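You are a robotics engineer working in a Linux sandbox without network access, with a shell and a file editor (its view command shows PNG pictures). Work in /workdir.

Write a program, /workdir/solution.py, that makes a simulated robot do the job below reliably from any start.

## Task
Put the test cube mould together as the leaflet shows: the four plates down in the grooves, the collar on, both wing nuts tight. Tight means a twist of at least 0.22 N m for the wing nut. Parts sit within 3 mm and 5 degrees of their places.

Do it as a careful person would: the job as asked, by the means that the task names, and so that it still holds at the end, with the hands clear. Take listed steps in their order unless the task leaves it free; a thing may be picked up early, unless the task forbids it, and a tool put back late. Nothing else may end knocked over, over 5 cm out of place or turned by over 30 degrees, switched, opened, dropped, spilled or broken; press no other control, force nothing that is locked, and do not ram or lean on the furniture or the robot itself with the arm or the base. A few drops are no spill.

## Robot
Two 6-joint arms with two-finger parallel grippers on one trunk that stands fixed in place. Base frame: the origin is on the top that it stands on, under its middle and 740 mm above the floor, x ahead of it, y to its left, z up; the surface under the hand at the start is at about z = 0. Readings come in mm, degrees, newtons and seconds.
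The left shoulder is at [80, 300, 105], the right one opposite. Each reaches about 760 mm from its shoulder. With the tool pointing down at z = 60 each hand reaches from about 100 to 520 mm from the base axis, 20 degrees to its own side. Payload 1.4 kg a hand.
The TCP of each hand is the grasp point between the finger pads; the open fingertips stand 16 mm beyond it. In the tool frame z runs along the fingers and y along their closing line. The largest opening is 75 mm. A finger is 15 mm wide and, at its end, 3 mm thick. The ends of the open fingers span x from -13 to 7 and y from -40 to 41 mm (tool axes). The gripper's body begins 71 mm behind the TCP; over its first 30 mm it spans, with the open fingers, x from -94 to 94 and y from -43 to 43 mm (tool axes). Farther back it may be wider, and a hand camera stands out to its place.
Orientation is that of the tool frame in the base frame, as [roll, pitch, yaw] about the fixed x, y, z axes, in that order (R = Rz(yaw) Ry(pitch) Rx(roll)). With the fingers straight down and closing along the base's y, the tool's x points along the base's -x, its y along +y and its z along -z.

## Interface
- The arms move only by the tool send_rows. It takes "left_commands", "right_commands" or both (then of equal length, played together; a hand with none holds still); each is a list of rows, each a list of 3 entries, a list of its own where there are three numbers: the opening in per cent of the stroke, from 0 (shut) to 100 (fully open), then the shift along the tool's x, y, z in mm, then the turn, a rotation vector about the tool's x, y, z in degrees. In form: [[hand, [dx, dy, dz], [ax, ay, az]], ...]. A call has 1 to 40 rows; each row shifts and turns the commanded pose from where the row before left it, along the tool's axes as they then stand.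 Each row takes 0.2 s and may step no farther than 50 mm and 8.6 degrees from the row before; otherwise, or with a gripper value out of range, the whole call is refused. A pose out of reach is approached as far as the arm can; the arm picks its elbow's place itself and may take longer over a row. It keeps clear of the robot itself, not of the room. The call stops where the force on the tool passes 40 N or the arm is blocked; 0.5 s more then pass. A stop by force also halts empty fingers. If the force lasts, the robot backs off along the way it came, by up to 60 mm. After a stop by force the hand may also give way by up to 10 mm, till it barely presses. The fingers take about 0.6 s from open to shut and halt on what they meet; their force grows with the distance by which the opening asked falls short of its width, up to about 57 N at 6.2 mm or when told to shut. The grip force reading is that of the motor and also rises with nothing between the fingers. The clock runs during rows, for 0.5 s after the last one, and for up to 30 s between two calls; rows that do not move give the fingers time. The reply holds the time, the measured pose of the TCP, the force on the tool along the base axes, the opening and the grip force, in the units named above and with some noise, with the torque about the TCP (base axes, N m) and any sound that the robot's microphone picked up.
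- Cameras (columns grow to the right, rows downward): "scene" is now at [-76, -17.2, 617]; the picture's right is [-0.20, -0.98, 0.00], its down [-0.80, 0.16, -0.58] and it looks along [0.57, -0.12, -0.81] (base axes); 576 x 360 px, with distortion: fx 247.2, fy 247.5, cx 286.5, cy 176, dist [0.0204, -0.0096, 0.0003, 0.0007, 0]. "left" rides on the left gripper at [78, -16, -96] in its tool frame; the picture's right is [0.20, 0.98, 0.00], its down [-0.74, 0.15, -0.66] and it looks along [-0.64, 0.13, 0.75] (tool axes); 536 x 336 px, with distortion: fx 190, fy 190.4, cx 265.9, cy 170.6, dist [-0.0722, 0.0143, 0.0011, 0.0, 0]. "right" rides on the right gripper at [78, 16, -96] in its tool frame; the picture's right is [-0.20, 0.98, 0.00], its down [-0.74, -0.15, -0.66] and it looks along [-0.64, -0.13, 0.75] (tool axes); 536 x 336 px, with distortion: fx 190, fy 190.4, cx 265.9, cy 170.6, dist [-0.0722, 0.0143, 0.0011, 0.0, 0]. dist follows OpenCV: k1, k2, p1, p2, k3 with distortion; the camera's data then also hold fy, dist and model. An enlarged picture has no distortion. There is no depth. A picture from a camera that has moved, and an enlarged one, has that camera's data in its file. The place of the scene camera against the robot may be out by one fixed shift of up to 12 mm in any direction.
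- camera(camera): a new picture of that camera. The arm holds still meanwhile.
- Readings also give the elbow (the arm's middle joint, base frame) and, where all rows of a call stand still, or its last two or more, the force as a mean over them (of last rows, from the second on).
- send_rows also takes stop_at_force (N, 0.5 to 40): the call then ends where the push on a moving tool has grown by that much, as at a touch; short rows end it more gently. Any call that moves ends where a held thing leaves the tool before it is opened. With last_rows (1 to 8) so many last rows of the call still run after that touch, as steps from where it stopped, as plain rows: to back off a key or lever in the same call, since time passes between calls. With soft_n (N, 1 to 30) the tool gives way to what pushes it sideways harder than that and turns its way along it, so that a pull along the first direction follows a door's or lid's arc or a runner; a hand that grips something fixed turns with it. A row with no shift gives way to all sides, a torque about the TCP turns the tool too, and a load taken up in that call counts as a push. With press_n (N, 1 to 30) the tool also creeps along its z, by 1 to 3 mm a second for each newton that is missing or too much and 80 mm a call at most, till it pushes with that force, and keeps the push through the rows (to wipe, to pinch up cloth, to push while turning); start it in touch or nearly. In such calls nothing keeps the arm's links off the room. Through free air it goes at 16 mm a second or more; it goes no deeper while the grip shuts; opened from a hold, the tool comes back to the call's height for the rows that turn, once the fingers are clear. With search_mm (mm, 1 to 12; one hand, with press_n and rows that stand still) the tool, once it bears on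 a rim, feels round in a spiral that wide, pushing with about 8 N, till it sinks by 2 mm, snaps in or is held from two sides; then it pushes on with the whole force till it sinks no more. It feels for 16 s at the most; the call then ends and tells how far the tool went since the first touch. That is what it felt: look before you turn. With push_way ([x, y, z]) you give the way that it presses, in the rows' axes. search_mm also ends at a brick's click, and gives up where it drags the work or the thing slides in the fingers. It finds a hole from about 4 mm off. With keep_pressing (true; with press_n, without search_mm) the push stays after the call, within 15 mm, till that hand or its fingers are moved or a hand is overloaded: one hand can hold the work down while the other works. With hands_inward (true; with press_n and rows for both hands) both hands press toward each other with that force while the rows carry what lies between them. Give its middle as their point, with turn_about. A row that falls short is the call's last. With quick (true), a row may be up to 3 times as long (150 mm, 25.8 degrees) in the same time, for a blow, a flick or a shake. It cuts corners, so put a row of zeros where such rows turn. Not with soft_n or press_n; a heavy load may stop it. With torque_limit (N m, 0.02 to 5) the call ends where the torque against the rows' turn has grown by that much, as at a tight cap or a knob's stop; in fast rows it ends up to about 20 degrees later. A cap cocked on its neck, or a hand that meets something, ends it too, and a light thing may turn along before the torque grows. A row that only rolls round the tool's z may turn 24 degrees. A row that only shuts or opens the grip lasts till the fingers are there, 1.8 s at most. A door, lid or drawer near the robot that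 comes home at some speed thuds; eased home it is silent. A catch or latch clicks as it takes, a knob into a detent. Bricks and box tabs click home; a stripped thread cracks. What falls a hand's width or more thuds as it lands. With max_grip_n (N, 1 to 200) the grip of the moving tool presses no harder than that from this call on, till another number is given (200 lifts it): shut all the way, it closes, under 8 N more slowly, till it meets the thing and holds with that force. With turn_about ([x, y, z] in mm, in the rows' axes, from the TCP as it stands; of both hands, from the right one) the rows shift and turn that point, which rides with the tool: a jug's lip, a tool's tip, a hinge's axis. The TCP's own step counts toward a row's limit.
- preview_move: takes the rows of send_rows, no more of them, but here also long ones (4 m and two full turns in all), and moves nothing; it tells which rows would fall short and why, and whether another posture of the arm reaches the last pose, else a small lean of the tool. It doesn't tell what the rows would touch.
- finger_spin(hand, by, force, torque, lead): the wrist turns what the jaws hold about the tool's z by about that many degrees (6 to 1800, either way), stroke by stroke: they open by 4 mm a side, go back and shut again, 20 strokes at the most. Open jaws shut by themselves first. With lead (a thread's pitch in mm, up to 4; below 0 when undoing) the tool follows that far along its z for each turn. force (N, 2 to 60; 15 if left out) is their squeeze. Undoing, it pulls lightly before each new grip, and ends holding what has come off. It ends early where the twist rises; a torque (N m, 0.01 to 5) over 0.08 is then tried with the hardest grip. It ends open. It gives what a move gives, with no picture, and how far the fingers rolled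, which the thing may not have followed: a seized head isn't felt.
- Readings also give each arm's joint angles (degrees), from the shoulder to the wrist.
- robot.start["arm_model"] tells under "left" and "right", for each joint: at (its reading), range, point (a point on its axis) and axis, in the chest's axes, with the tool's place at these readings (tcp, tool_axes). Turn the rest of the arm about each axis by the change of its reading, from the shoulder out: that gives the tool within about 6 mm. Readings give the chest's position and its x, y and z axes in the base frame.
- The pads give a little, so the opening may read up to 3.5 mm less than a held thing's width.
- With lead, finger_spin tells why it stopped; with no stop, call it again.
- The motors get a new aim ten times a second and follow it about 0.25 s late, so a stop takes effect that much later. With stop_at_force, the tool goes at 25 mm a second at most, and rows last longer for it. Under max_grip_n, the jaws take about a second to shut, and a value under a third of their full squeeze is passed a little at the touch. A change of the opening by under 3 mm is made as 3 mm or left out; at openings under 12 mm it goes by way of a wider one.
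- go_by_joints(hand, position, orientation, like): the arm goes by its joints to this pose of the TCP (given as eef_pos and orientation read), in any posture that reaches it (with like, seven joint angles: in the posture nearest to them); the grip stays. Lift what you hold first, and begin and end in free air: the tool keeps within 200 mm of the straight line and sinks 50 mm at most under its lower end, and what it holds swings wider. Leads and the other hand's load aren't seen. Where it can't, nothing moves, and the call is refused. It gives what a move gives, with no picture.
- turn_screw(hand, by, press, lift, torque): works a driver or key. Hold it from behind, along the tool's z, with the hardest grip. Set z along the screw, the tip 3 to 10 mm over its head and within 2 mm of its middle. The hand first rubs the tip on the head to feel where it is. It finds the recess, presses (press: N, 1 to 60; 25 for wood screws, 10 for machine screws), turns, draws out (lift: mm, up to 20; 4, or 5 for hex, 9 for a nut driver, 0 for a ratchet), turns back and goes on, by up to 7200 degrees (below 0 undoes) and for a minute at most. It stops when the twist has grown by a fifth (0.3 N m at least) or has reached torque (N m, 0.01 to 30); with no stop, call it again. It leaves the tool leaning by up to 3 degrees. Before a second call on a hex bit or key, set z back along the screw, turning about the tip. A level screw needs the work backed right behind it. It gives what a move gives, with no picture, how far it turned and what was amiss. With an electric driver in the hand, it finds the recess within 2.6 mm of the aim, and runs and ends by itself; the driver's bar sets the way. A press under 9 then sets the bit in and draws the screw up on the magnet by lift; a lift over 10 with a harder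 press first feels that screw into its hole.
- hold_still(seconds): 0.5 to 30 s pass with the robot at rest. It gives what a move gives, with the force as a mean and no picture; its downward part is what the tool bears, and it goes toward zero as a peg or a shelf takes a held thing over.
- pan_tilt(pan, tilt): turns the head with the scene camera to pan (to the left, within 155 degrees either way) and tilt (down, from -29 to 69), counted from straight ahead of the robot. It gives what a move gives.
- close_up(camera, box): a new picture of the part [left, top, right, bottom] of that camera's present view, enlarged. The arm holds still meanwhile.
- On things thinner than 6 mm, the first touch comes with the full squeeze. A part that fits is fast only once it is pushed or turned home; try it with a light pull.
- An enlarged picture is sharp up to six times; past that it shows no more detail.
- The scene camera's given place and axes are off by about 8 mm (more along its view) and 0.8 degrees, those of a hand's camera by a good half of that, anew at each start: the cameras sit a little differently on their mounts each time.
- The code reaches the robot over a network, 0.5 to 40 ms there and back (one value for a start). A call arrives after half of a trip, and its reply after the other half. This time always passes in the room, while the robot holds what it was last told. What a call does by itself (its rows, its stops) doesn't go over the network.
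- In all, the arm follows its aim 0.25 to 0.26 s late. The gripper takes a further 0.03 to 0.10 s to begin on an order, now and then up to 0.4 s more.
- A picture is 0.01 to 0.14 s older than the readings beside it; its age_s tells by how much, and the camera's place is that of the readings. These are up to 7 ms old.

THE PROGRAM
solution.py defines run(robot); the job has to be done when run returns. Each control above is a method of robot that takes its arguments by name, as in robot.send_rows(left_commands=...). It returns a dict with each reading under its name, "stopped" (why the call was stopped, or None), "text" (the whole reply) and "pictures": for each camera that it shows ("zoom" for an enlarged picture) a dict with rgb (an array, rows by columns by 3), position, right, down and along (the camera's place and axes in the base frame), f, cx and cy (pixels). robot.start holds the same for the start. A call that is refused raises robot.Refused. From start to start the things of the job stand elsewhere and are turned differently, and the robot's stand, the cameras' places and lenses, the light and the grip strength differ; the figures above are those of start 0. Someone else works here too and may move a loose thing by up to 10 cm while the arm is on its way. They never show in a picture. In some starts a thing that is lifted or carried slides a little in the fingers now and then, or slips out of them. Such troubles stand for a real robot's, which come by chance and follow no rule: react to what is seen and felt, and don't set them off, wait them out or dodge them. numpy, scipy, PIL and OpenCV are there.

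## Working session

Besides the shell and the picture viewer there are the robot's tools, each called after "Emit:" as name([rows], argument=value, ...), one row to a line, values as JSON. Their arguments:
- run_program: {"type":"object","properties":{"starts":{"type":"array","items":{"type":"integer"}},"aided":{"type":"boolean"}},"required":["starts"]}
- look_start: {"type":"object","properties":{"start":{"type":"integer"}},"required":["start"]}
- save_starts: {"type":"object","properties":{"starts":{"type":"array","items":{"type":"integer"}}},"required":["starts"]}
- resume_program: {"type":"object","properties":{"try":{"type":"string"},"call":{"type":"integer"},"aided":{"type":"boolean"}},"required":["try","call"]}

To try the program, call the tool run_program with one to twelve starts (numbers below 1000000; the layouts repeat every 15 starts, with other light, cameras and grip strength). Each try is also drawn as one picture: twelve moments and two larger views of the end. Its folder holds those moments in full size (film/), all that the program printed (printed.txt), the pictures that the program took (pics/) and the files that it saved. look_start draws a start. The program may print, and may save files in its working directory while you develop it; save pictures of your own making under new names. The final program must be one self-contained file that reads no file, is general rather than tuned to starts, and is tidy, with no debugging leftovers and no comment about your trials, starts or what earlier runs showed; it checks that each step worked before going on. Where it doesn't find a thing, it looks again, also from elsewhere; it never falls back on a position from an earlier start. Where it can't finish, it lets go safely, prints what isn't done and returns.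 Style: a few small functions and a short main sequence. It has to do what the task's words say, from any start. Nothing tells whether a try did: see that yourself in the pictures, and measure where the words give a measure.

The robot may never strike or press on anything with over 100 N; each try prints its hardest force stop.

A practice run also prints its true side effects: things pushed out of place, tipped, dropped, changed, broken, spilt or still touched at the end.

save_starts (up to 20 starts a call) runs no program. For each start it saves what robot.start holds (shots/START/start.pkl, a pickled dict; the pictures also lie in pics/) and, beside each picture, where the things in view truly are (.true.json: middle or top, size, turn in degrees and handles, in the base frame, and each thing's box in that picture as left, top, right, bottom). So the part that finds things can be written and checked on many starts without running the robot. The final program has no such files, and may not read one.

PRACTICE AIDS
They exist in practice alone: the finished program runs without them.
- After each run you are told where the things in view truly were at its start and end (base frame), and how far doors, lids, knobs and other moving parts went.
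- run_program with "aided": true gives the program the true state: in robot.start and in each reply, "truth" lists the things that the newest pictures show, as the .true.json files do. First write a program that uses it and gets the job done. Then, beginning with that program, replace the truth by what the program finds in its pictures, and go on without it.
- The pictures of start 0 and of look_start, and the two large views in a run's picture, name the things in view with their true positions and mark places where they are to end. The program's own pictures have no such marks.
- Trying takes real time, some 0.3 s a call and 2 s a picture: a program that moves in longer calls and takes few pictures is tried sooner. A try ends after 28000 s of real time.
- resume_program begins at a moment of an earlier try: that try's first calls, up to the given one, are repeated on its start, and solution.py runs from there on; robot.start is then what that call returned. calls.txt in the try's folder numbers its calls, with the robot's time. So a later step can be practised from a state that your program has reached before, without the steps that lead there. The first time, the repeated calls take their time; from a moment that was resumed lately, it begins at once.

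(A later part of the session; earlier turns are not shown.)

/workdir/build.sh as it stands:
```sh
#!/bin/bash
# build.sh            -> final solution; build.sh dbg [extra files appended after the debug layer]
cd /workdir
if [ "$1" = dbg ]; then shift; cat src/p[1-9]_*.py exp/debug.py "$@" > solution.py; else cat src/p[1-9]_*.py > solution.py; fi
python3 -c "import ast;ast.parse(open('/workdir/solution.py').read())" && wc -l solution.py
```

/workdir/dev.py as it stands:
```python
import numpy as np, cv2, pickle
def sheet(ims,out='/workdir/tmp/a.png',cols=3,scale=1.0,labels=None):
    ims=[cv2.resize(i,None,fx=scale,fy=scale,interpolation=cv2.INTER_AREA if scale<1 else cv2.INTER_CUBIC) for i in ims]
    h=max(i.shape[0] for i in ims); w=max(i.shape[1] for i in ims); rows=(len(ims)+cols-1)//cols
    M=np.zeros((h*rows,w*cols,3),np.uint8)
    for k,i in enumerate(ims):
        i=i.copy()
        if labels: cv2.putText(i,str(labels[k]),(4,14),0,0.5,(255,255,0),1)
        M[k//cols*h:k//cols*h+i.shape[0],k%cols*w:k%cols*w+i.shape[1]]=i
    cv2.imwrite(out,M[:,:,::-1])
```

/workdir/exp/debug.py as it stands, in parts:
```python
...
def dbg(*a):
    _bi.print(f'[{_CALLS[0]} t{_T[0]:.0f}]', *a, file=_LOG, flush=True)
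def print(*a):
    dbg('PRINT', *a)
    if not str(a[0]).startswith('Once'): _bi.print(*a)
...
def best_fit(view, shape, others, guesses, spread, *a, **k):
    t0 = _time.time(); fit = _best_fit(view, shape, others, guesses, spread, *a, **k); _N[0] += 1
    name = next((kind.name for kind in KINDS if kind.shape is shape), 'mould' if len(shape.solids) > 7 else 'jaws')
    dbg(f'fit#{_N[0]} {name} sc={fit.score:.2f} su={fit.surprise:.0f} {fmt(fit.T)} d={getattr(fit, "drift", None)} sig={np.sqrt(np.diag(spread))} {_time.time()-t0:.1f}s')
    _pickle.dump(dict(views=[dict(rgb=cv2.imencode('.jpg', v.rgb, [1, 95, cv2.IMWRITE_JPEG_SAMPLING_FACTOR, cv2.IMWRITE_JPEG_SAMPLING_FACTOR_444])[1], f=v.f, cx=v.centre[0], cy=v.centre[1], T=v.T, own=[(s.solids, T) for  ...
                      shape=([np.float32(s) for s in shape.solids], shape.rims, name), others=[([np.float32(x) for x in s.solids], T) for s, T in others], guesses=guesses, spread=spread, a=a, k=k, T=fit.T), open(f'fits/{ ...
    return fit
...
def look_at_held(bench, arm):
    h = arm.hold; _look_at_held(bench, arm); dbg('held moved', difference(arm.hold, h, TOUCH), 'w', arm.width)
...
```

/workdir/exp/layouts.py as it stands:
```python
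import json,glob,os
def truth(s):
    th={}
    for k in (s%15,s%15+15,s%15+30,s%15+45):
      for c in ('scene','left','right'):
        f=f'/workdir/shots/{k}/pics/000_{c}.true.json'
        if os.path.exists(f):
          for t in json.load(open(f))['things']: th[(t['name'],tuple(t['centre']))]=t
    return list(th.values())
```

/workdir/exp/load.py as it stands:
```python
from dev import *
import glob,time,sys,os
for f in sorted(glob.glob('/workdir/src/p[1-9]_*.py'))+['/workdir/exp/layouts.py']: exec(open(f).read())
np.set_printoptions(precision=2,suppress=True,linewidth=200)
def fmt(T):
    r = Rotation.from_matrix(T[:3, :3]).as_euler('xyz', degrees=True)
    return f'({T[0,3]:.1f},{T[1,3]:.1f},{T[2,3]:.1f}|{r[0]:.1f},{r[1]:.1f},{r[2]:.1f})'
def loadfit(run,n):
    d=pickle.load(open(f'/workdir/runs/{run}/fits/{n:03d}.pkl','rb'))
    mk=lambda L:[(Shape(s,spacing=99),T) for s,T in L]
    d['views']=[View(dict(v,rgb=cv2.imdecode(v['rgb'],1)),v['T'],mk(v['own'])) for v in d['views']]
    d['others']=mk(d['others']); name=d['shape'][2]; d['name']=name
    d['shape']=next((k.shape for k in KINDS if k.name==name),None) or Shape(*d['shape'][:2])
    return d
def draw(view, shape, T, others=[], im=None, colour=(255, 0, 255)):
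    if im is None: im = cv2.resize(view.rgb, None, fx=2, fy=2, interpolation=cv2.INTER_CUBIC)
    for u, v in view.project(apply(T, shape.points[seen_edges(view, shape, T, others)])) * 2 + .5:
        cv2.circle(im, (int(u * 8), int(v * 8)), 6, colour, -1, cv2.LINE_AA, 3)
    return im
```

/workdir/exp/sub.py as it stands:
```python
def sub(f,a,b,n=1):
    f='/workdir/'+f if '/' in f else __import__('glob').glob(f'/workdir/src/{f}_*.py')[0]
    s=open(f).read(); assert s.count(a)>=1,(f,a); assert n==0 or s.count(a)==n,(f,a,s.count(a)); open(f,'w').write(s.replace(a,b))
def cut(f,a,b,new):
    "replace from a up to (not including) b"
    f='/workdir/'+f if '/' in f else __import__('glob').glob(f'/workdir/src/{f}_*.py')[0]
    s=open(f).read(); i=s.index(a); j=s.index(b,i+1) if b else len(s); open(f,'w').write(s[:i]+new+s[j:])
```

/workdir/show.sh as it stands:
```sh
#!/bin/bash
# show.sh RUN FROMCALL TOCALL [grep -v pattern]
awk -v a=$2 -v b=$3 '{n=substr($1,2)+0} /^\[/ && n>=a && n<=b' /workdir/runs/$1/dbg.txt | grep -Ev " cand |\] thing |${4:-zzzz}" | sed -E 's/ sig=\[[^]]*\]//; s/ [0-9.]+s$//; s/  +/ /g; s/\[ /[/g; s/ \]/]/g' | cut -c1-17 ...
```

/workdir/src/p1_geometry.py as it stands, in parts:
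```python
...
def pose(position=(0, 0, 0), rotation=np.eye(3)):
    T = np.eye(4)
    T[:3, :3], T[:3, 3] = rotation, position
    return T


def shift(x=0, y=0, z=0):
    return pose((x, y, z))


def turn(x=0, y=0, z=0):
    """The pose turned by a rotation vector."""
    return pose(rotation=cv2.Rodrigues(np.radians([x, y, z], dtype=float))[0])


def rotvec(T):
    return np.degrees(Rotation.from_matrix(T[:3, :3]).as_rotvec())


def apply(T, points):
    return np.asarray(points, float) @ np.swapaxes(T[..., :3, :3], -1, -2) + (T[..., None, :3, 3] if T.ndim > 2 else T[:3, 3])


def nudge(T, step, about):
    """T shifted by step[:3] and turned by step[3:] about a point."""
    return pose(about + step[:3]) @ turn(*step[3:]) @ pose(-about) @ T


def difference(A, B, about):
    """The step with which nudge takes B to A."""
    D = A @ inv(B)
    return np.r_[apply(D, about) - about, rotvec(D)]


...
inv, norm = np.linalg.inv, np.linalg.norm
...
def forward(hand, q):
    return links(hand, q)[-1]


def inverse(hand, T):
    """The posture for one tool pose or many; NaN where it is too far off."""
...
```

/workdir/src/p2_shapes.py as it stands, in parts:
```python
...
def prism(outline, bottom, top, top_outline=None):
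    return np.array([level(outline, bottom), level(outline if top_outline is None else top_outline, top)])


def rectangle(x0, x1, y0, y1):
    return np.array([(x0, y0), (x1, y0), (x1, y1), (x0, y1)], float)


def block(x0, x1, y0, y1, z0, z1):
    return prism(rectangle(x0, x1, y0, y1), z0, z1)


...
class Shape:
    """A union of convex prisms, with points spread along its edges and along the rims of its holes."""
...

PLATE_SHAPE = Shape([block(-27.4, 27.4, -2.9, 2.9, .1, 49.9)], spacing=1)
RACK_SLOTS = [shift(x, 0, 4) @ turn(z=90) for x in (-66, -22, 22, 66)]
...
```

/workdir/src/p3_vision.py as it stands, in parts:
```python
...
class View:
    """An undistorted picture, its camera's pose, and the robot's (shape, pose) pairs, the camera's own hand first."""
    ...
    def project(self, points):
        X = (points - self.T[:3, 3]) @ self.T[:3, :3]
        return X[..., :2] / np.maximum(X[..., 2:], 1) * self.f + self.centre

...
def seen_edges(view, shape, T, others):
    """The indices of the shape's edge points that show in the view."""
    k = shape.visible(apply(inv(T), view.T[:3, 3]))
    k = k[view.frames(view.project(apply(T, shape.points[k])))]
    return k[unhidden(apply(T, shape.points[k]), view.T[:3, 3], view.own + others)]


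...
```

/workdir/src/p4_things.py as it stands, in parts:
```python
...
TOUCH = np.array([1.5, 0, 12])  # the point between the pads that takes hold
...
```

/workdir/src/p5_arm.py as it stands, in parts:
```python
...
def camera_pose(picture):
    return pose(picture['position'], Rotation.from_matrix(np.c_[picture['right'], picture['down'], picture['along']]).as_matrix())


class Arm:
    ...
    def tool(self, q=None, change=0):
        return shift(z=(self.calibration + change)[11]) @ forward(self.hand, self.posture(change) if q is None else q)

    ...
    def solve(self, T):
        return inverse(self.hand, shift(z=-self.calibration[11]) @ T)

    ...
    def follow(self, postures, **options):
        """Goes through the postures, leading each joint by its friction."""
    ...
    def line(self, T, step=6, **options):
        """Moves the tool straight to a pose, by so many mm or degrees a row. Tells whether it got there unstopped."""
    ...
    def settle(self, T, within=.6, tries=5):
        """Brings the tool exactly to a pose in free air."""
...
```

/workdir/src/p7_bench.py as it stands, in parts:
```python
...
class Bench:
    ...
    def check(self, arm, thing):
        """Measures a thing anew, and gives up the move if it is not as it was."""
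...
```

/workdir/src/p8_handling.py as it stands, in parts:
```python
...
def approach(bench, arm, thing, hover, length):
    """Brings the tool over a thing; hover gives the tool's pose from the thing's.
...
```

```bash
cd /workdir && python3 - <<'E'
exec(open('/workdir/exp/sub.py').read())
sub('p2',"PLATE_SHAPE = Shape([block(-27.4, 27.4, -2.9, 2.9, .1, 49.9)], spacing=1)",
"""PLATE_SHAPE = Shape([block(-27.4, 27.4, -2.9, 2.9, 5, 49.9),
                     prism(rectangle(-26.8, 26.8, -2.3, 2.3), .1, 5, rectangle(-27.4, 27.4, -2.9, 2.9))], spacing=1)""")
E
cat > exp/xp3.py <<'E'
RESUME = '/workdir/runs/015_start4/states/0088_plate4.pkl'
class Done(Exception): pass
def insert(bench, arm, fitting, place):
    mould = bench.mould
    approach(bench, arm, mould, lambda T: T @ place @ shift(z=64) @ inv(arm.hold), 55)
    look_at_held(bench, arm)
    seat = mould.T @ place
    def now():
        Q = inv(seat) @ arm.tool() @ arm.hold
        return np.r_[Q[:3, 3] - (0, 0, 50), rotvec(Q)]
    errs = [(0, 0, 0), (1.5, 0, 0), (-1.5, 0, 0), (0, 1.5, 0), (0, -1.5, 0), (2.5, 1, 1), (-2.5, 1, -1), (1, 2.5, 1.5), (-1, -2.5, 1.5), (0, 0, 0)]
    for n, err in enumerate(errs):
      for method in 'sway', 'peck':
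        def P(x, y, z, yaw=0): return seat @ shift(x + err[0], y + err[1], 50 + z) @ turn(z=yaw + err[2]) @ inv(arm.hold)
        arm.line(P(0, 0, 6)); arm.settle(P(0, 0, 2.5), .7, 3)
        arm.line(P(0, 0, -3.5), 1.5); tr = [now()]
        k = 0
        while tr[-1][2] > -2.3 - (tr[0][2] if tr[0][2] < -2.3 else 0) * 0 and k < 14:
            k += 1
            if method == 'sway':
                if k > 7: break
                r = 1 + .6 * k
                arm.follow(arm.solve(np.array([P(r * np.cos(a), r * np.sin(a), tr[-1][2] - 2.5 if k == 1 else -2.8, r * np.cos(2 * a)) for a in np.linspace(0, 2 * np.pi, int(4 + 4 * r))])), rest=1)
            else:
                r, a = .85 * np.sqrt(k), 2.4 * k
                x, y = r * np.cos(a), r * np.sin(a)
                arm.follow(arm.solve(np.array([P(tr[-1][0] - err[0], tr[-1][1] - err[1], 2.5), P(x, y, 2.5), P(x, y, 2.5), P(x, y, 1), P(x, y, -.5), P(x, y, -2), P(x, y, -3.5)])), rest=1)
            tr.append(now())
        d = tr[-1]
        arm.line(P(d[0] - err[0], d[1] - err[1], d[2] - 4), 1.5); e = now()
        dbg(f'X {method} err={err} n={len(tr)} first {tr[0][:3]} last {d[:3]} then {e[2]:.1f} z={np.array(tr)[:, 2]}')
        arm.line(P(e[0] - err[0], e[1] - err[1], 6), 3)
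      if n % 3 == 2: arm.line(P(0, 0, 12)); bench.check(arm, mould); look_at_held(bench, arm); seat = mould.T @ place
    raise Done()
E
./build.sh dbg exp/xp3.py
```

```text
1680 solution.py
```

Emit:
resume_program(try="015_start4", call=88)

```text
start 4: the program ran to its end; ended at 855 s after 327 calls; force stops 0; side effects: mould plate0 is still touched; picture: runs/018_start4/film.png
truly, at the start (base frame, mm): mould base middle [214.0, 20.0, 44.0], turned -86.0 degrees; grooved side middle [365.0, 277.0, 25.0], turned -1.0 degrees; grooved side middle [216.0, 352.0, 25.0], turned -93.0 degrees; cross plate middle [235.0, -224.0, 29.0], turned -90.0 degrees; cross plate middle [235.0, -268.0, 29.0], turned -90.0 degrees; cross plate middle [235.0, -312.0, 29.0], turned -90.0 degrees; cross plate middle [235.0, -356.0, 29.0], turned -90.0 degrees; filling collar middle [439.0, -203.0, 10.0], turned -73.0 degrees; wing nut middle [413.0, 43.0, 8.0], turned -116.0 degrees; wing nut middle [353.0, 200.0, 8.0], turned 118.0 degrees; leaflet middle [664.0, 71.0, 133.0], turned -92.0 degrees
truly, at the end (base frame, mm): mould base middle [215.0, 20.0, 44.0], turned -86.0 degrees; grooved side middle [244.0, 22.0, 33.0], turned -86.0 degrees; grooved side middle [185.0, 17.0, 33.0], turned 94.0 degrees; cross plate middle [212.0, 49.0, 87.0], turned -86.0 degrees; cross plate middle [235.0, -268.0, 29.0], turned -90.0 degrees; cross plate middle [235.0, -312.0, 29.0], turned -90.0 degrees; filling collar middle [439.0, -203.0, 10.0], turned -73.0 degrees; wing nut middle [413.0, 43.0, 8.0], turned -116.0 degrees; wing nut middle [353.0, 200.0, 8.0], turned 118.0 degrees; leaflet middle [664.0, 71.0, 133.0], turned -92.0 degrees
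<run_path>.Done
```

```bash
cd /workdir && grep -E " X |TROUB|STOP|held moved" runs/018_start4/dbg.txt | sed -E 's/  +/ /g; s/\[ /[/g; s/ t[0-9]+\]//; s/F=.*//' | cut -c1-190
```

```text
[101 held moved [0.8 0.4 0.6 -0.2 0.9 0.3] w 5.5
[107 held moved [-0. 0.1 0.1 0.4 0.5 -0.3] w 5.5
[120 X sway err=(0, 0, 0) n=8 first [-0.3 -0.6 -0.3] last [2.1 -7.1 -0.5] then -0.2 z=[-0.3 -0.5 -0.6 -0.7 -0.5 -0.4 -0.4 -0.5]
[136 X peck err=(0, 0, 0) n=10 first [0. -1.3 -0.4] last [-2.4 2.1 -3. ] then -7.1 z=[-0.4 -1. -0.2 -1. -0.1 -1.3 -0.2 -0.2 -1.5 -3. ]
[150 X sway err=(1.5, 0, 0) n=8 first [1.2 -0.3 -0.8] last [3.7 -1.6 -0.8] then -0.5 z=[-0.8 -0.9 -0.7 -0.6 -0.4 -0.4 -0.4 -0.8]
[171 X peck err=(1.5, 0, 0) n=15 first [2.3 -1. -0.2] last [-1. 2.9 -1.1] then -1.5 z=[-0.2 -0.9 -0.5 -0.9 0. -0.5 -0.9 -0.4 -1. -0.3 -0.4 -1. -0.6 -1. -1.1]
[179 X sway err=(-1.5, 0, 0) n=2 first [-2.1 0.2 -0.5] last [-1.4 1.3 -3. ] then -6.2 z=[-0.5 -3. ]
[186 X peck err=(-1.5, 0, 0) n=1 first [-0.6 1.1 -2.7] last [-0.6 1.1 -2.7] then -8.6 z=[-2.7]
[190 held moved [-0.1 0. 0.1 0.1 -0.4 -0.1] w 5.5
[203 X sway err=(0, 1.5, 0) n=8 first [0.6 -0.1 -0.5] last [2.7 -2.2 -1.1] then -0.9 z=[-0.5 -0.8 -1. -0.9 -1. -0.9 -0.9 -1.1]
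[224 X peck err=(0, 1.5, 0) n=15 first [0.2 0.3 -1.3] last [-1. 2.6 -1.9] then -2.2 z=[-1.3 -1.3 -0.4 -1.4 0.4 -1.3 -1.2 -0.7 -1.3 -0.8 -0.6 -1.8 0.3 -1.4 -1.9]
[238 X sway err=(0, -1.5, 0) n=8 first [1.1 0.3 -1.1] last [0.5 -0.7 -0.4] then -1.4 z=[-1.1 -1.2 -0.9 -0.9 -0.4 -0.9 -0.5 -0.4]
[259 X peck err=(0, -1.5, 0) n=15 first [-0.7 -1.7 -0.4] last [-2.7 2.4 -0.6] then -5.7 z=[-0.4 -0.4 0.8 -0.8 0.9 -1.2 -1.3 0.7 -1.4 -0.9 0.6 -1.6 0.5 -1.8 -0.6]
[273 X sway err=(2.5, 1, 1) n=8 first [3.1 1.1 -0.8] last [2.3 -2.9 -1.3] then -0.9 z=[-0.8 -1.3 -1.4 -1.2 -1.2 -1. -1.3 -1.3]
[294 X peck err=(2.5, 1, 1) n=15 first [2. 0.1 -0.9] last [0.3 1.8 -2.2] then -3.1 z=[-0.9 -1.6 -0.7 -1.7 -0.6 -1.8 -2. -0.8 -1.8 -0.6 -0.7 -2.1 -0.9 -1.8 -2.2]
[298 held moved [-0.1 -0. 0. 0.1 -0.4 -0. ] w 5.5
[305 X sway err=(-2.5, 1, -1) n=2 first [-3.6 0.1 -1.7] last [-1.3 1.6 -5.4] then -11.9 z=[-1.7 -5.4]
[322 X peck err=(-2.5, 1, -1) n=11 first [-2.5 0.3 -0.2] last [-1.2 1.1 -3. ] then -6.8 z=[-0.2 -0. 0.5 -1.1 0.5 -0.5 -0.3 0.5 -1.2 0.4 -3. ]
[336 X sway err=(1, 2.5, 1.5) n=8 first [0.5 2.4 -0.5] last [0.8 -1. -1. ] then -1.2 z=[-0.5 -1.4 -1.3 -1.2 -1.2 -1.3 -1.3 -1. ]
[357 X peck err=(1, 2.5, 1.5) n=15 first [1.2 1.8 -0.7] last [-4.3 7.3 0.1] then -0.8 z=[-0.7 -1.5 -0.7 -1.8 -0.8 -1. -1.6 -1. -1.7 -0.9 -0.7 -1.6 -0.9 -1.1 0.1]
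[371 X sway err=(-1, -2.5, 1.5) n=8 first [-2.1 -2.5 -0.7] last [-3. -1.6 -0.9] then 0.0 z=[-0.7 -0.6 -0.7 -0.6 -0.8 -1. -0.9 -0.9]
[391 X peck err=(-1, -2.5, 1.5) n=15 first [-1.3 -2.3 -0.5] last [-6. 3.3 -0.3] then -0.6 z=[-0.5 -0.3 0.1 -0.2 0.3 -0.3 -0.4 0.2 -0.5 -0.2 -0.2 -0.4 0. -1.4 -0.3]
[395 held moved [-0. -0. -0. -0. 0. 0.] w 5.5
[404 X sway err=(0, 0, 0) n=6 first [-0.1 0.5 -1. ] last [-2.3 2.2 -3.3] then -8.3 z=[-1. -1.3 -1.3 -1.3 -1. -3.3]
[414 X peck err=(0, 0, 0) n=4 first [-0.1 -0.2 -0.7] last [-3.1 2.6 -3.6] then -7.7 z=[-0.7 -0.6 -0.7 -3.6]
```

```bash
cd /workdir
./show.sh 018_start4 101 112 | cut -c1-160; python3 - <<'E'
exec(open('exp/load.py').read())
ims=[]
for n in (39,40):
    d=loadfit('018_start4',n); v=d['views'][0]
    im=cv2.resize(v.rgb,None,fx=4,fy=4,interpolation=cv2.INTER_CUBIC)
    for u,w in v.project(apply(d['T'],d['shape'].points[seen_edges(v,d['shape'],d['T'],d['others'])]))*4+1.5: cv2.circle(im,(int(u*8),int(w*8)),8,(255,0,255),-1,cv2.LINE_AA,3)
    if n==40:
        m=loadfit('018_start4',39)
        for u,w in v.project(apply(m['T'],m['shape'].points[seen_edges(v,m['shape'],m['T'],[])]))*4+1.5: cv2.circle(im,(int(u*8),int(w*8)),8,(0,255,0),-1,cv2.LINE_AA,3)
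    ims.append(im); print(v.f,v.centre)
cv2.imwrite('tmp/a.png',np.vstack([ims[0][150:800,300:1900],ims[1][50:800,300:1900]])[...,::-1])
E
```

```text
[101 t196] fit#36 plate sc=0.78 su=5 (235.4,-225.6,33.6|-0.0,1.1,-0.4) d=[-0.8 0.4 -0.7 0.3 0.8 -0.3]
[101 t196] fit#37 plate sc=0.79 su=1 (235.9,-225.7,32.2|0.1,1.8,-0.5) d=[-0. 0.2 -2.1 0.5 1.5 -0.4]
[101 t196] held moved [0.8 0.4 0.6 -0.2 0.9 0.3] w 5.5
[103 t206] swing right n=2 to [66.1 22. 66.3 82.4 101.9 60.2] miss [-0.1 0.2 -0.1 0.1 -0.2 0.1]
[104 t206] fit#38 mould sc=0.68 su=10 (211.2,20.2,0.5|-0.8,0.6,-85.5) d=[-2.4 -0.9 0.7 0.7 0.6 -0.4]
[105 t208] swing right n=1 to [66.1 23. 76.4 74.3 101.9 60.2] miss [0.1 -0. 0.5 -0.3 0.2 0.3]
[106 t208] fit#39 mould sc=0.68 su=5 (213.1,20.5,-0.1|-0.5,0.1,-85.2) d=[-0.6 -0. 0.1 0.3 0.2 -0.2]
[107 t208] fit#40 plate sc=0.81 su=1 (212.0,47.3,70.0|-0.9,0.7,5.0) d=[-0.1 -0. -0.1 -0.5 0.5 0.2]
[107 t208] fit#41 plate sc=0.81 su=0 (212.2,47.2,69.6|-0.8,0.9,5.0) d=[0.1 -0.1 -0.4 -0.5 0.7 0.2]
[107 t208] held moved [-0. 0.1 0.1 0.4 0.5 -0.3] w 5.5
[108 t210] line right miss [-0.3 0. 0.8 -0.2 0.3 0.] F=[3. 5.7 0.3] w=5.5 
[109 t212] line right miss [-0.3 0. 0.9 -0.2 0.1 0.] F=[1.1 4. 0.5] w=5.5 
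[110 t213] line right miss [0.1 0.4 0.7 -0.2 0.1 -0.1] F=[-0.5 2.7 -1.5] w=5.5 
[111 t214] line right miss [-0.7 -0.5 -1.1 -0.3 0.1 0.] F=[2.9 5.4 0.4] w=5.5 
[111 t214] settle right (211.0,47.9,110.7|180.0,13.9,-175.0) miss [-0.7 -0.5 -1.1 -0.3 0.1 0.]
[112 t216] line right miss [-0.4 -1.1 3.2 0.7 -0.2 -0.3] F=[1. 2.7 5.9] w=5.5 
295.5 [317.3 291.8]
429.5 [281.1 235.8]
```

View /workdir/tmp/a.png

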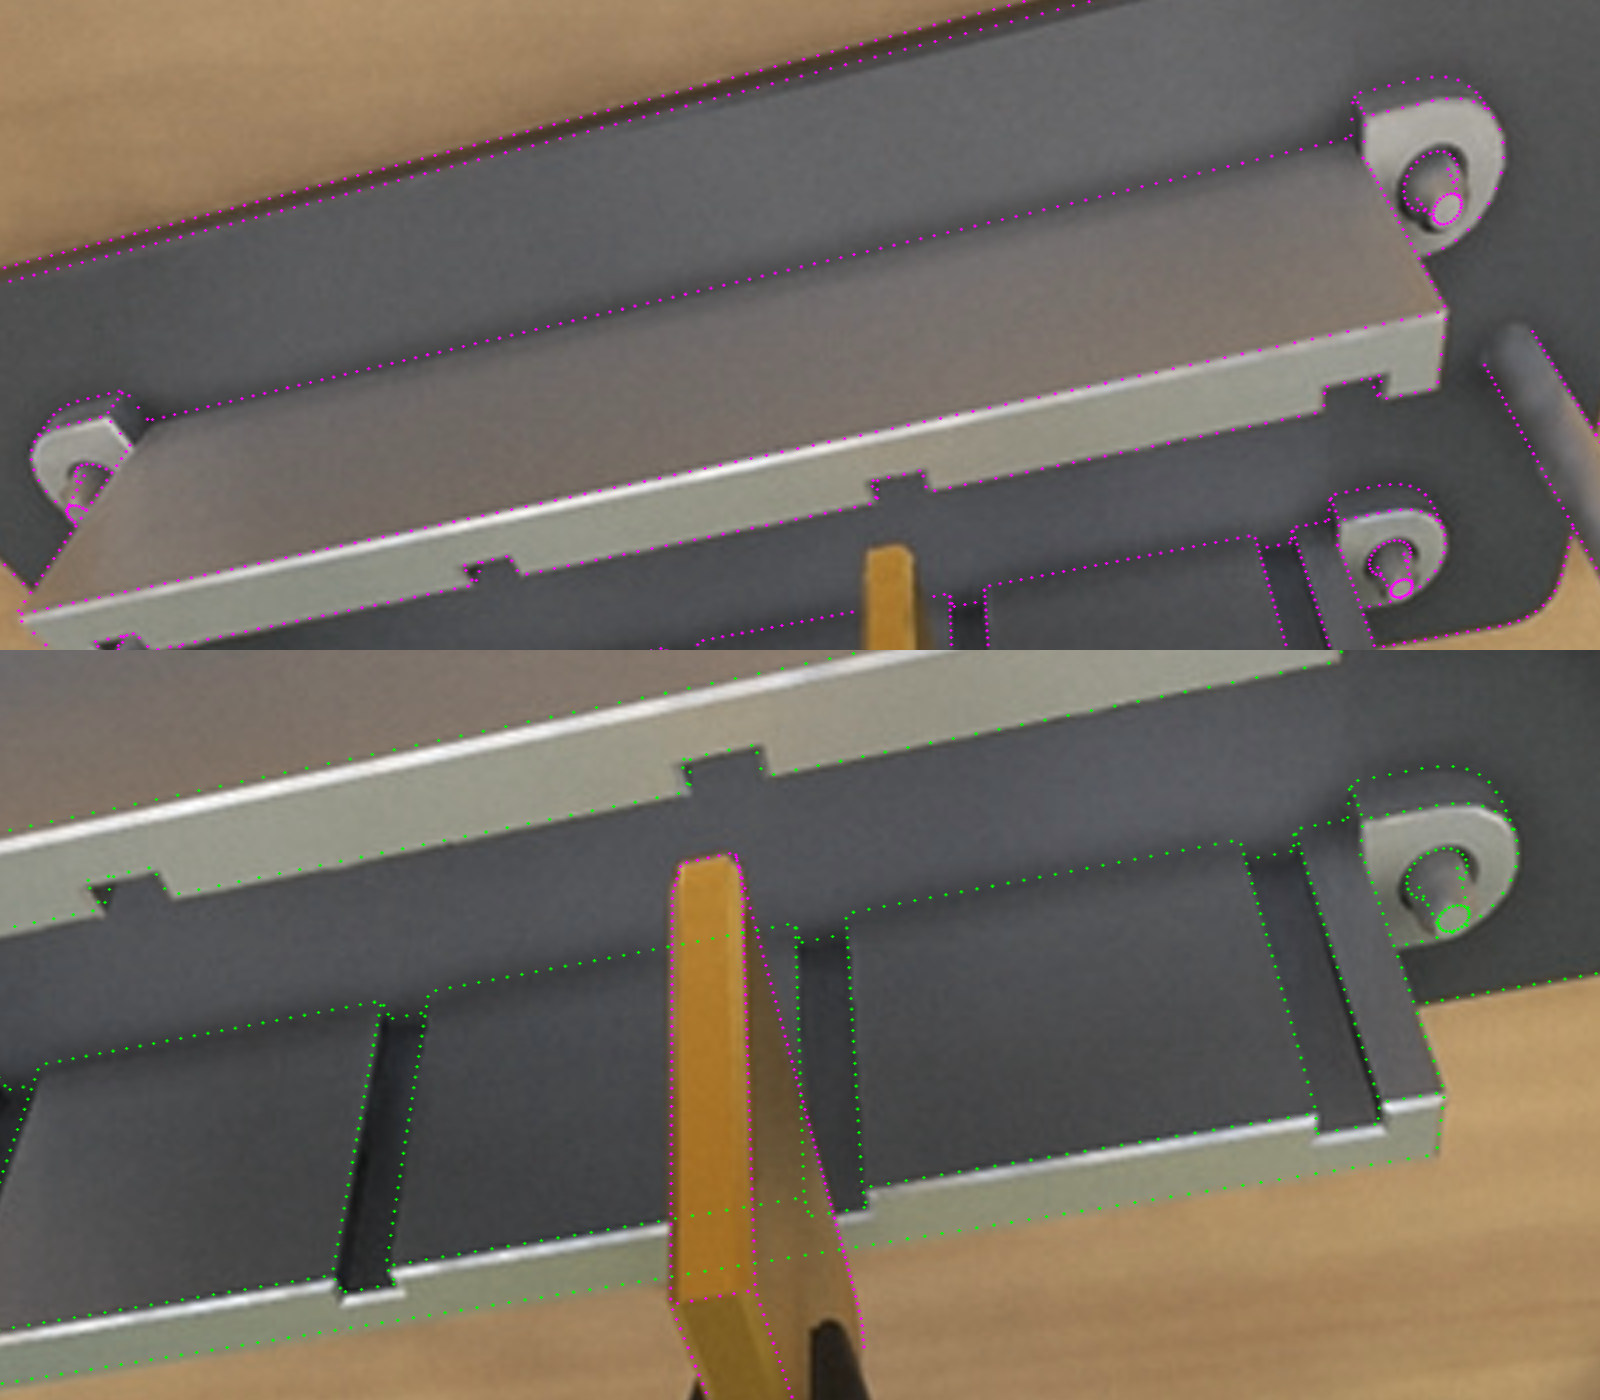

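```bash
cd /workdir && ls runs/017_start4/pics | sed -n '1,6p;20,40p' | tr '\n' ' '; python3 - <<'E'
exec(open('exp/load.py').read())
import json
run='017_start4'
m,p=loadfit(run,39),loadfit(run,40)
def pic(n):
    j=json.load(open(f'runs/{run}/pics/{n:03d}_zoom.json')); j['rgb']=cv2.imread(f'runs/{run}/pics/{n:03d}_zoom.png')[...,::-1].copy(); return j
fs=sorted(int(os.path.basename(f)[:3]) for f in glob.glob(f'runs/{run}/pics/*_zoom.png')); print(fs)
v0=p['views'][0]
n0=[n for n in fs if abs(pic(n)['f']-v0.f)<.01][0]; print(n0)
E0=v0.T@inv(camera_pose(pic(n0)))
incam=inv(v0.T)@p['T']
seat0=shift(-28,0,8)@turn(z=90)
print('hover',fmt(inv(m['T']@seat0)@p['T']))
ims=[]
for n in [n for n in fs if n>n0][:10]:
    j=pic(n); T=E0@camera_pose(j); D=T@inv(v0.T)
    v=View(j,T,[(s,D@X) for s,X in v0.own[:1]])
    S=np.diag(np.square([2,2,2,.7,.7,.7]))
    fm=best_fit(v,m['shape'],[(PLATE_SHAPE,T@incam)],[m['T']],S)
    fp=best_fit(v,PLATE_SHAPE,[(m['shape'],fm.T)],[T@incam],np.diag(np.square([2,2,2,1.5,1.5,1.5])))
    print(n,'read',fmt(inv(m['T']@seat0)@T@incam),'mould seen',fmt(inv(fm.T@seat0)@T@incam),'both seen',fmt(inv(fm.T@seat0)@fp.T),round(fm.score,2),round(fp.score,2))
E
```

```text
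112_zoom.json 112_zoom.png 120_zoom.json 120_zoom.png 122_zoom.json 122_zoom.png 161_zoom.png 163_zoom.json 163_zoom.png 179_zoom.json 179_zoom.png 187_zoom.json 187_zoom.png 189_zoom.json 189_zoom.png 191_zoom.json 191_zoom.png 193_zoom.json 193_zoom.png 209_zoom.json 209_zoom.png 212_zoom.json 212_zoom.png 213_zoom.json 213_zoom.png 287_zoom.json 287_zoom.png [112, 120, 122, 128, 131, 134, 135, 156, 158, 161, 163, 179, 187, 189, 191, 193, 209, 212, 213, 287, 288, 362, 363]
128
hover (1.6,0.0,65.6|-0.4,-0.3,0.1)
131 read (-36.5,273.7,142.6|1.4,-0.7,5.3) mould seen (-26.2,273.0,148.9|2.2,0.1,3.8) both seen (-26.4,273.2,148.4|2.3,0.6,4.3) 0.15 0.8
134 read (-34.9,267.3,95.3|-0.7,1.2,4.5) mould seen (-27.0,266.9,93.8|-0.9,1.4,3.8) both seen (-27.7,267.2,93.4|-0.7,1.9,4.2) 0.17 0.77
135 read (-34.9,267.3,95.3|-0.7,1.2,4.5) mould seen (-30.0,275.2,90.7|-1.0,1.2,4.2) both seen (-30.9,275.6,90.7|-0.8,1.9,4.7) 0.34 0.79
156 read (-31.3,267.9,79.4|-0.7,-5.3,4.9) mould seen (-31.8,276.1,67.8|-1.8,-4.8,5.3) both seen (-32.4,276.5,67.9|-1.7,-4.4,6.0) 0.53 0.79
158 read (-36.7,267.9,80.9|-0.5,-6.2,4.9) mould seen (-37.9,275.8,68.7|-1.8,-5.8,5.4) both seen (-38.9,276.2,68.6|-1.6,-5.0,5.9) 0.6 0.72
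161 read (-37.1,267.7,73.3|-0.9,0.6,4.7) mould seen (-34.7,276.3,63.8|-1.7,0.8,4.7) both seen (-36.1,276.8,64.3|-1.6,1.5,5.2) 0.59 0.74
163 read (-35.8,267.5,73.4|-1.0,1.1,4.6) mould seen (-34.0,276.4,63.2|-2.0,1.4,4.7) both seen (-35.8,276.9,64.2|-1.9,2.1,5.2) 0.54 0.73
179 read (-36.0,267.5,74.6|-0.6,1.3,4.3) mould seen (-34.5,276.5,64.3|-1.5,1.7,4.5) both seen (-36.7,277.0,65.4|-1.3,2.6,4.9) 0.56 0.74
187 read (-30.4,265.9,80.8|-0.6,-5.7,6.7) mould seen (-33.0,272.5,69.0|-1.8,-5.1,7.4) both seen (-33.7,273.0,69.1|-1.7,-4.8,8.1) 0.58 0.77
189 read (-33.7,267.0,80.6|-0.1,-6.8,6.3) mould seen (-37.5,270.3,73.1|-0.8,-6.1,7.0) both seen (-38.2,270.7,73.2|-0.6,-5.6,7.6) 0.56 0.76
```

```bash
cd /workdir && cat > exp/vr.py <<'E'
exec(open('exp/load.py').read())
import json
run='017_start4'
m,p=loadfit(run,39),loadfit(run,40)
def pic(n):
    j=json.load(open(f'runs/{run}/pics/{n:03d}_zoom.json')); j['rgb']=cv2.imread(f'runs/{run}/pics/{n:03d}_zoom.png')[...,::-1].copy(); return j
fs=sorted(int(os.path.basename(f)[:3]) for f in glob.glob(f'runs/{run}/pics/*_zoom.png'))
v0=p['views'][0]; n0=135
E0=v0.T@inv(camera_pose(pic(n0)))
incam=inv(v0.T)@p['T']
seat0=shift(-28,0,58)@turn(z=90)
print('hover',fmt(inv(m['T']@seat0)@p['T']))
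ims=[]
for n in [n for n in fs if n>=n0][:11]:
    j=pic(n); T=E0@camera_pose(j); D=T@inv(v0.T)
    v=View(j,T,[(s,D@X) for s,X in v0.own[:1]])
    S=np.diag(np.square([2,2,2,.7,.7,.7]))
    fm=best_fit(v,m['shape'],[(PLATE_SHAPE,T@incam)],[m['T']],S)
    fp=best_fit(v,PLATE_SHAPE,[(m['shape'],fm.T)],[T@incam],np.diag(np.square([2,2,2,1.5,1.5,1.5])))
    print(n,'read',fmt(inv(m['T']@seat0)@T@incam),'mould seen',fmt(inv(fm.T@seat0)@T@incam),'both',fmt(inv(fm.T@seat0)@fp.T),round(fm.score,2),round(fp.score,2))
E
python3 - < exp/vr.py
```

```text
hover (1.6,0.0,15.6|-0.4,-0.3,0.1)
135 read (1.6,0.0,15.6|-0.4,-0.3,0.1) mould seen (1.2,-0.4,15.2|-0.3,-0.1,-0.1) both (0.3,-0.0,15.1|-0.1,0.6,0.4) 0.67 0.79
156 read (5.7,0.4,-0.2|-0.5,-6.9,0.4) mould seen (3.7,-0.2,-0.8|-0.4,-6.7,0.2) both (3.0,0.3,-0.7|-0.2,-6.3,0.8) 0.66 0.8
158 read (0.2,0.8,1.1|-0.3,-7.8,0.4) mould seen (-0.4,-0.1,0.0|-0.2,-7.6,0.0) both (-1.6,0.4,-0.2|0.0,-6.6,0.4) 0.65 0.8
161 read (0.0,0.7,-6.5|-0.6,-0.9,0.3) mould seen (-0.5,0.1,-6.8|-0.4,-0.9,0.0) both (-2.0,0.6,-6.2|-0.4,-0.2,0.6) 0.65 0.81
163 read (1.3,0.3,-6.3|-0.7,-0.4,0.2) mould seen (-0.6,0.0,-7.0|-0.6,-0.3,0.1) both (-2.0,0.6,-5.9|-0.6,0.1,0.8) 0.65 0.81
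179 read (1.1,0.4,-5.2|-0.3,-0.2,-0.1) mould seen (-0.6,-0.0,-6.7|-0.2,-0.1,-0.2) both (-2.1,0.6,-5.5|-0.1,0.2,0.5) 0.64 0.81
187 read (6.4,-1.6,1.2|-0.4,-7.2,2.3) mould seen (3.9,-2.4,-0.2|-0.3,-7.0,1.9) both (3.3,-1.9,-0.0|-0.2,-6.8,2.7) 0.65 0.79
189 read (3.2,-0.4,0.9|0.1,-8.3,1.8) mould seen (2.6,-1.8,-0.5|0.1,-8.2,1.3) both (1.8,-1.3,-0.5|0.2,-7.7,1.9) 0.65 0.79
191 read (3.2,-0.1,-1.2|0.3,-2.3,1.7) mould seen (2.3,-0.3,-0.5|0.6,-2.5,1.4) both (1.5,0.1,-0.5|0.8,-2.0,1.9) 0.65 0.79
193 read (3.5,0.0,-0.3|0.3,-1.1,1.6) mould seen (2.3,-0.4,0.2|0.6,-1.2,1.5) both (1.5,0.1,0.1|0.9,-0.5,2.0) 0.66 0.79
209 read (4.1,0.9,-1.1|0.1,-1.0,1.8) mould seen (3.0,0.0,0.1|0.4,-1.1,1.6) both (2.3,0.4,0.1|0.5,-0.7,2.1) 0.66 0.79
```

```bash
cd /workdir
cat > exp/ekf1.py <<'E'
exec(open('exp/load.py').read())
runs=sys.argv[1:] or ['015_start4','015_start1']
data=[[o for o in pickle.load(open(f'runs/{r}/obs.pkl','rb')) if o['kind']=='base' and o['score']>.55 and not (r=='015_start4' and o['n']>213) and not (r=='015_start1' and o['n']>118)] for r in runs]
print([len(d) for d in data])
def eye(o,c):
    q=inverse(o['hand'],o['read']); up,fo=np.sin(np.radians([q[1],q[1]+q[2]-14]))
    q=q+c[:6]+c[12:18]+c[18:24]+c[24:30]*o['way']; q[1]+=c[6]*(up+.7*fo); q[2]+=c[7]*fo
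    return shift(z=c[11])@forward(o['hand'],q)@pose(TOUCH)@turn(*c[8:11])@pose(-TOUCH)@o['mount']
def run(obs,local,fast,play,scale=45,un=(.25,.25,.4,.12,.12,.06),show=False):
    s=np.r_[[2.5]*6,.5,.5,.5,.5,.5,2,local,fast,play]; n=30
    x=np.zeros(66); P=np.diag(np.square(np.r_[s,s,20,20,.4,.2,.2,5])); M=None; last={}; ll=0; res=[]
    for o in obs:
        k=np.arange(n)+n*(o['hand']=='right'); q=inverse(o['hand'],o['read'])
        dq=q-last.get(o['hand'],q); last[o['hand']]=q
        for kk,kept,sig in ((k[12:18],np.exp(-np.square(dq/scale).sum()),local),(k[18:24],0 if np.abs(dq).max()>.05 else 1,fast)):
            x[kk]*=kept; P[kk]*=kept; P[:,kk]*=kept; P[kk,kk]+=(1-kept**2)*np.square(sig)
        E=eye(o,x[k]); Z=E@inv(o['eye'])@o['T']
        if M is None: M=pose((*Z[:2,3],0))@turn(z=np.degrees(np.arctan2(Z[1,0],Z[0,0])))
        about=apply(M,(0,0,44)); H=np.zeros((6,66)); H[:,60:]=np.eye(6)
        for i in range(n): H[:,k[i]]=difference(E,eye(o,x[k]+.01*np.eye(n)[i]),about)/.01
        S=H@P@H.T+np.diag(np.square(un))+inv(o['info']+1e-4*np.eye(6)); r=difference(Z,M,about)
        m=r@inv(S)@r; ll+=-.5*np.linalg.slogdet(S)[1]-8*np.log1p(m/10); res.append(np.r_[r,m])
        K=P@H.T@inv(S); d=K@r; P=P-K@S@K.T; x[:60]+=d[:60]; M=nudge(M,d[60:],about)
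    if show: print('play',x[24:30],x[54:60],'rms',np.sqrt(np.mean(np.square(res)[6:],0))[:6],'med chi',np.median(np.array(res)[:,6]))
    return ll
L=np.array([.15,.15,.2,.25,.25,.25]); Z6=np.zeros(6)+1e-4
def ev(*a,**k): return round(sum(run(d,*a,**k) for d in data),1)
if __name__=='__main__':
    print('now',ev(L,Z6,Z6,show=True))
    for f in (.3,.6,1): print('fast',f,ev(L,L*f,Z6),ev(L*.5,L*f,Z6),ev(Z6,L*f,Z6))
    print('play',ev(L,Z6,Z6+.2,show=True),ev(L*.5,L*.3,Z6+.2),ev(Z6,L*.5,Z6+.2),ev(L*.5,L*.5,Z6+.2,show=True))
E
python3 - < exp/ekf1.py
```

```text
[54, 24]
play [-0. -0. -0.  0.  0.  0.] [-0. -0.  0. -0. -0. -0.] rms [0.83 1.16 0.93 0.18 0.26 0.17] med chi 3.3039264684130982
play [-0. -0.  0. -0.  0. -0.] [ 0.  0. -0.  0. -0.  0.] rms [0.89 0.49 0.29 0.16 0.15 0.11] med chi 1.7627978390763834
now 148.8
fast 0.3 122.9 124.2 17.8
fast 0.6 60.8 62.8 23.4
fast 1 -19.3 -15.1 -25.8
play [-0.08 -0.03 -0.02 -0.03 -0.01 -0.  ] [-0.06 -0.06 -0.04 -0.05 -0.03 -0.07] rms [0.86 1.17 1.   0.19 0.27 0.16] med chi 2.4793416557480326
play [-0.05 -0.03 -0.02 -0.03 -0.   -0.06] [ 0.   -0.   -0.    0.   -0.01  0.  ] rms [0.89 0.5  0.3  0.18 0.16 0.1 ] med chi 1.4091503795307272
play [-0.05 -0.07 -0.05 -0.03 -0.05 -0.02] [-0.07 -0.08 -0.03 -0.04 -0.02 -0.15] rms [0.86 1.28 1.12 0.19 0.27 0.17] med chi 2.037492530520921
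play [-0.08 -0.03 -0.02 -0.04 -0.06 -0.06] [ 0.   -0.   -0.01  0.   -0.01  0.01] rms [0.93 0.38 0.38 0.19 0.16 0.09] med chi 1.7386721642309264
play 148.0 121.9 42.0 77.3
```

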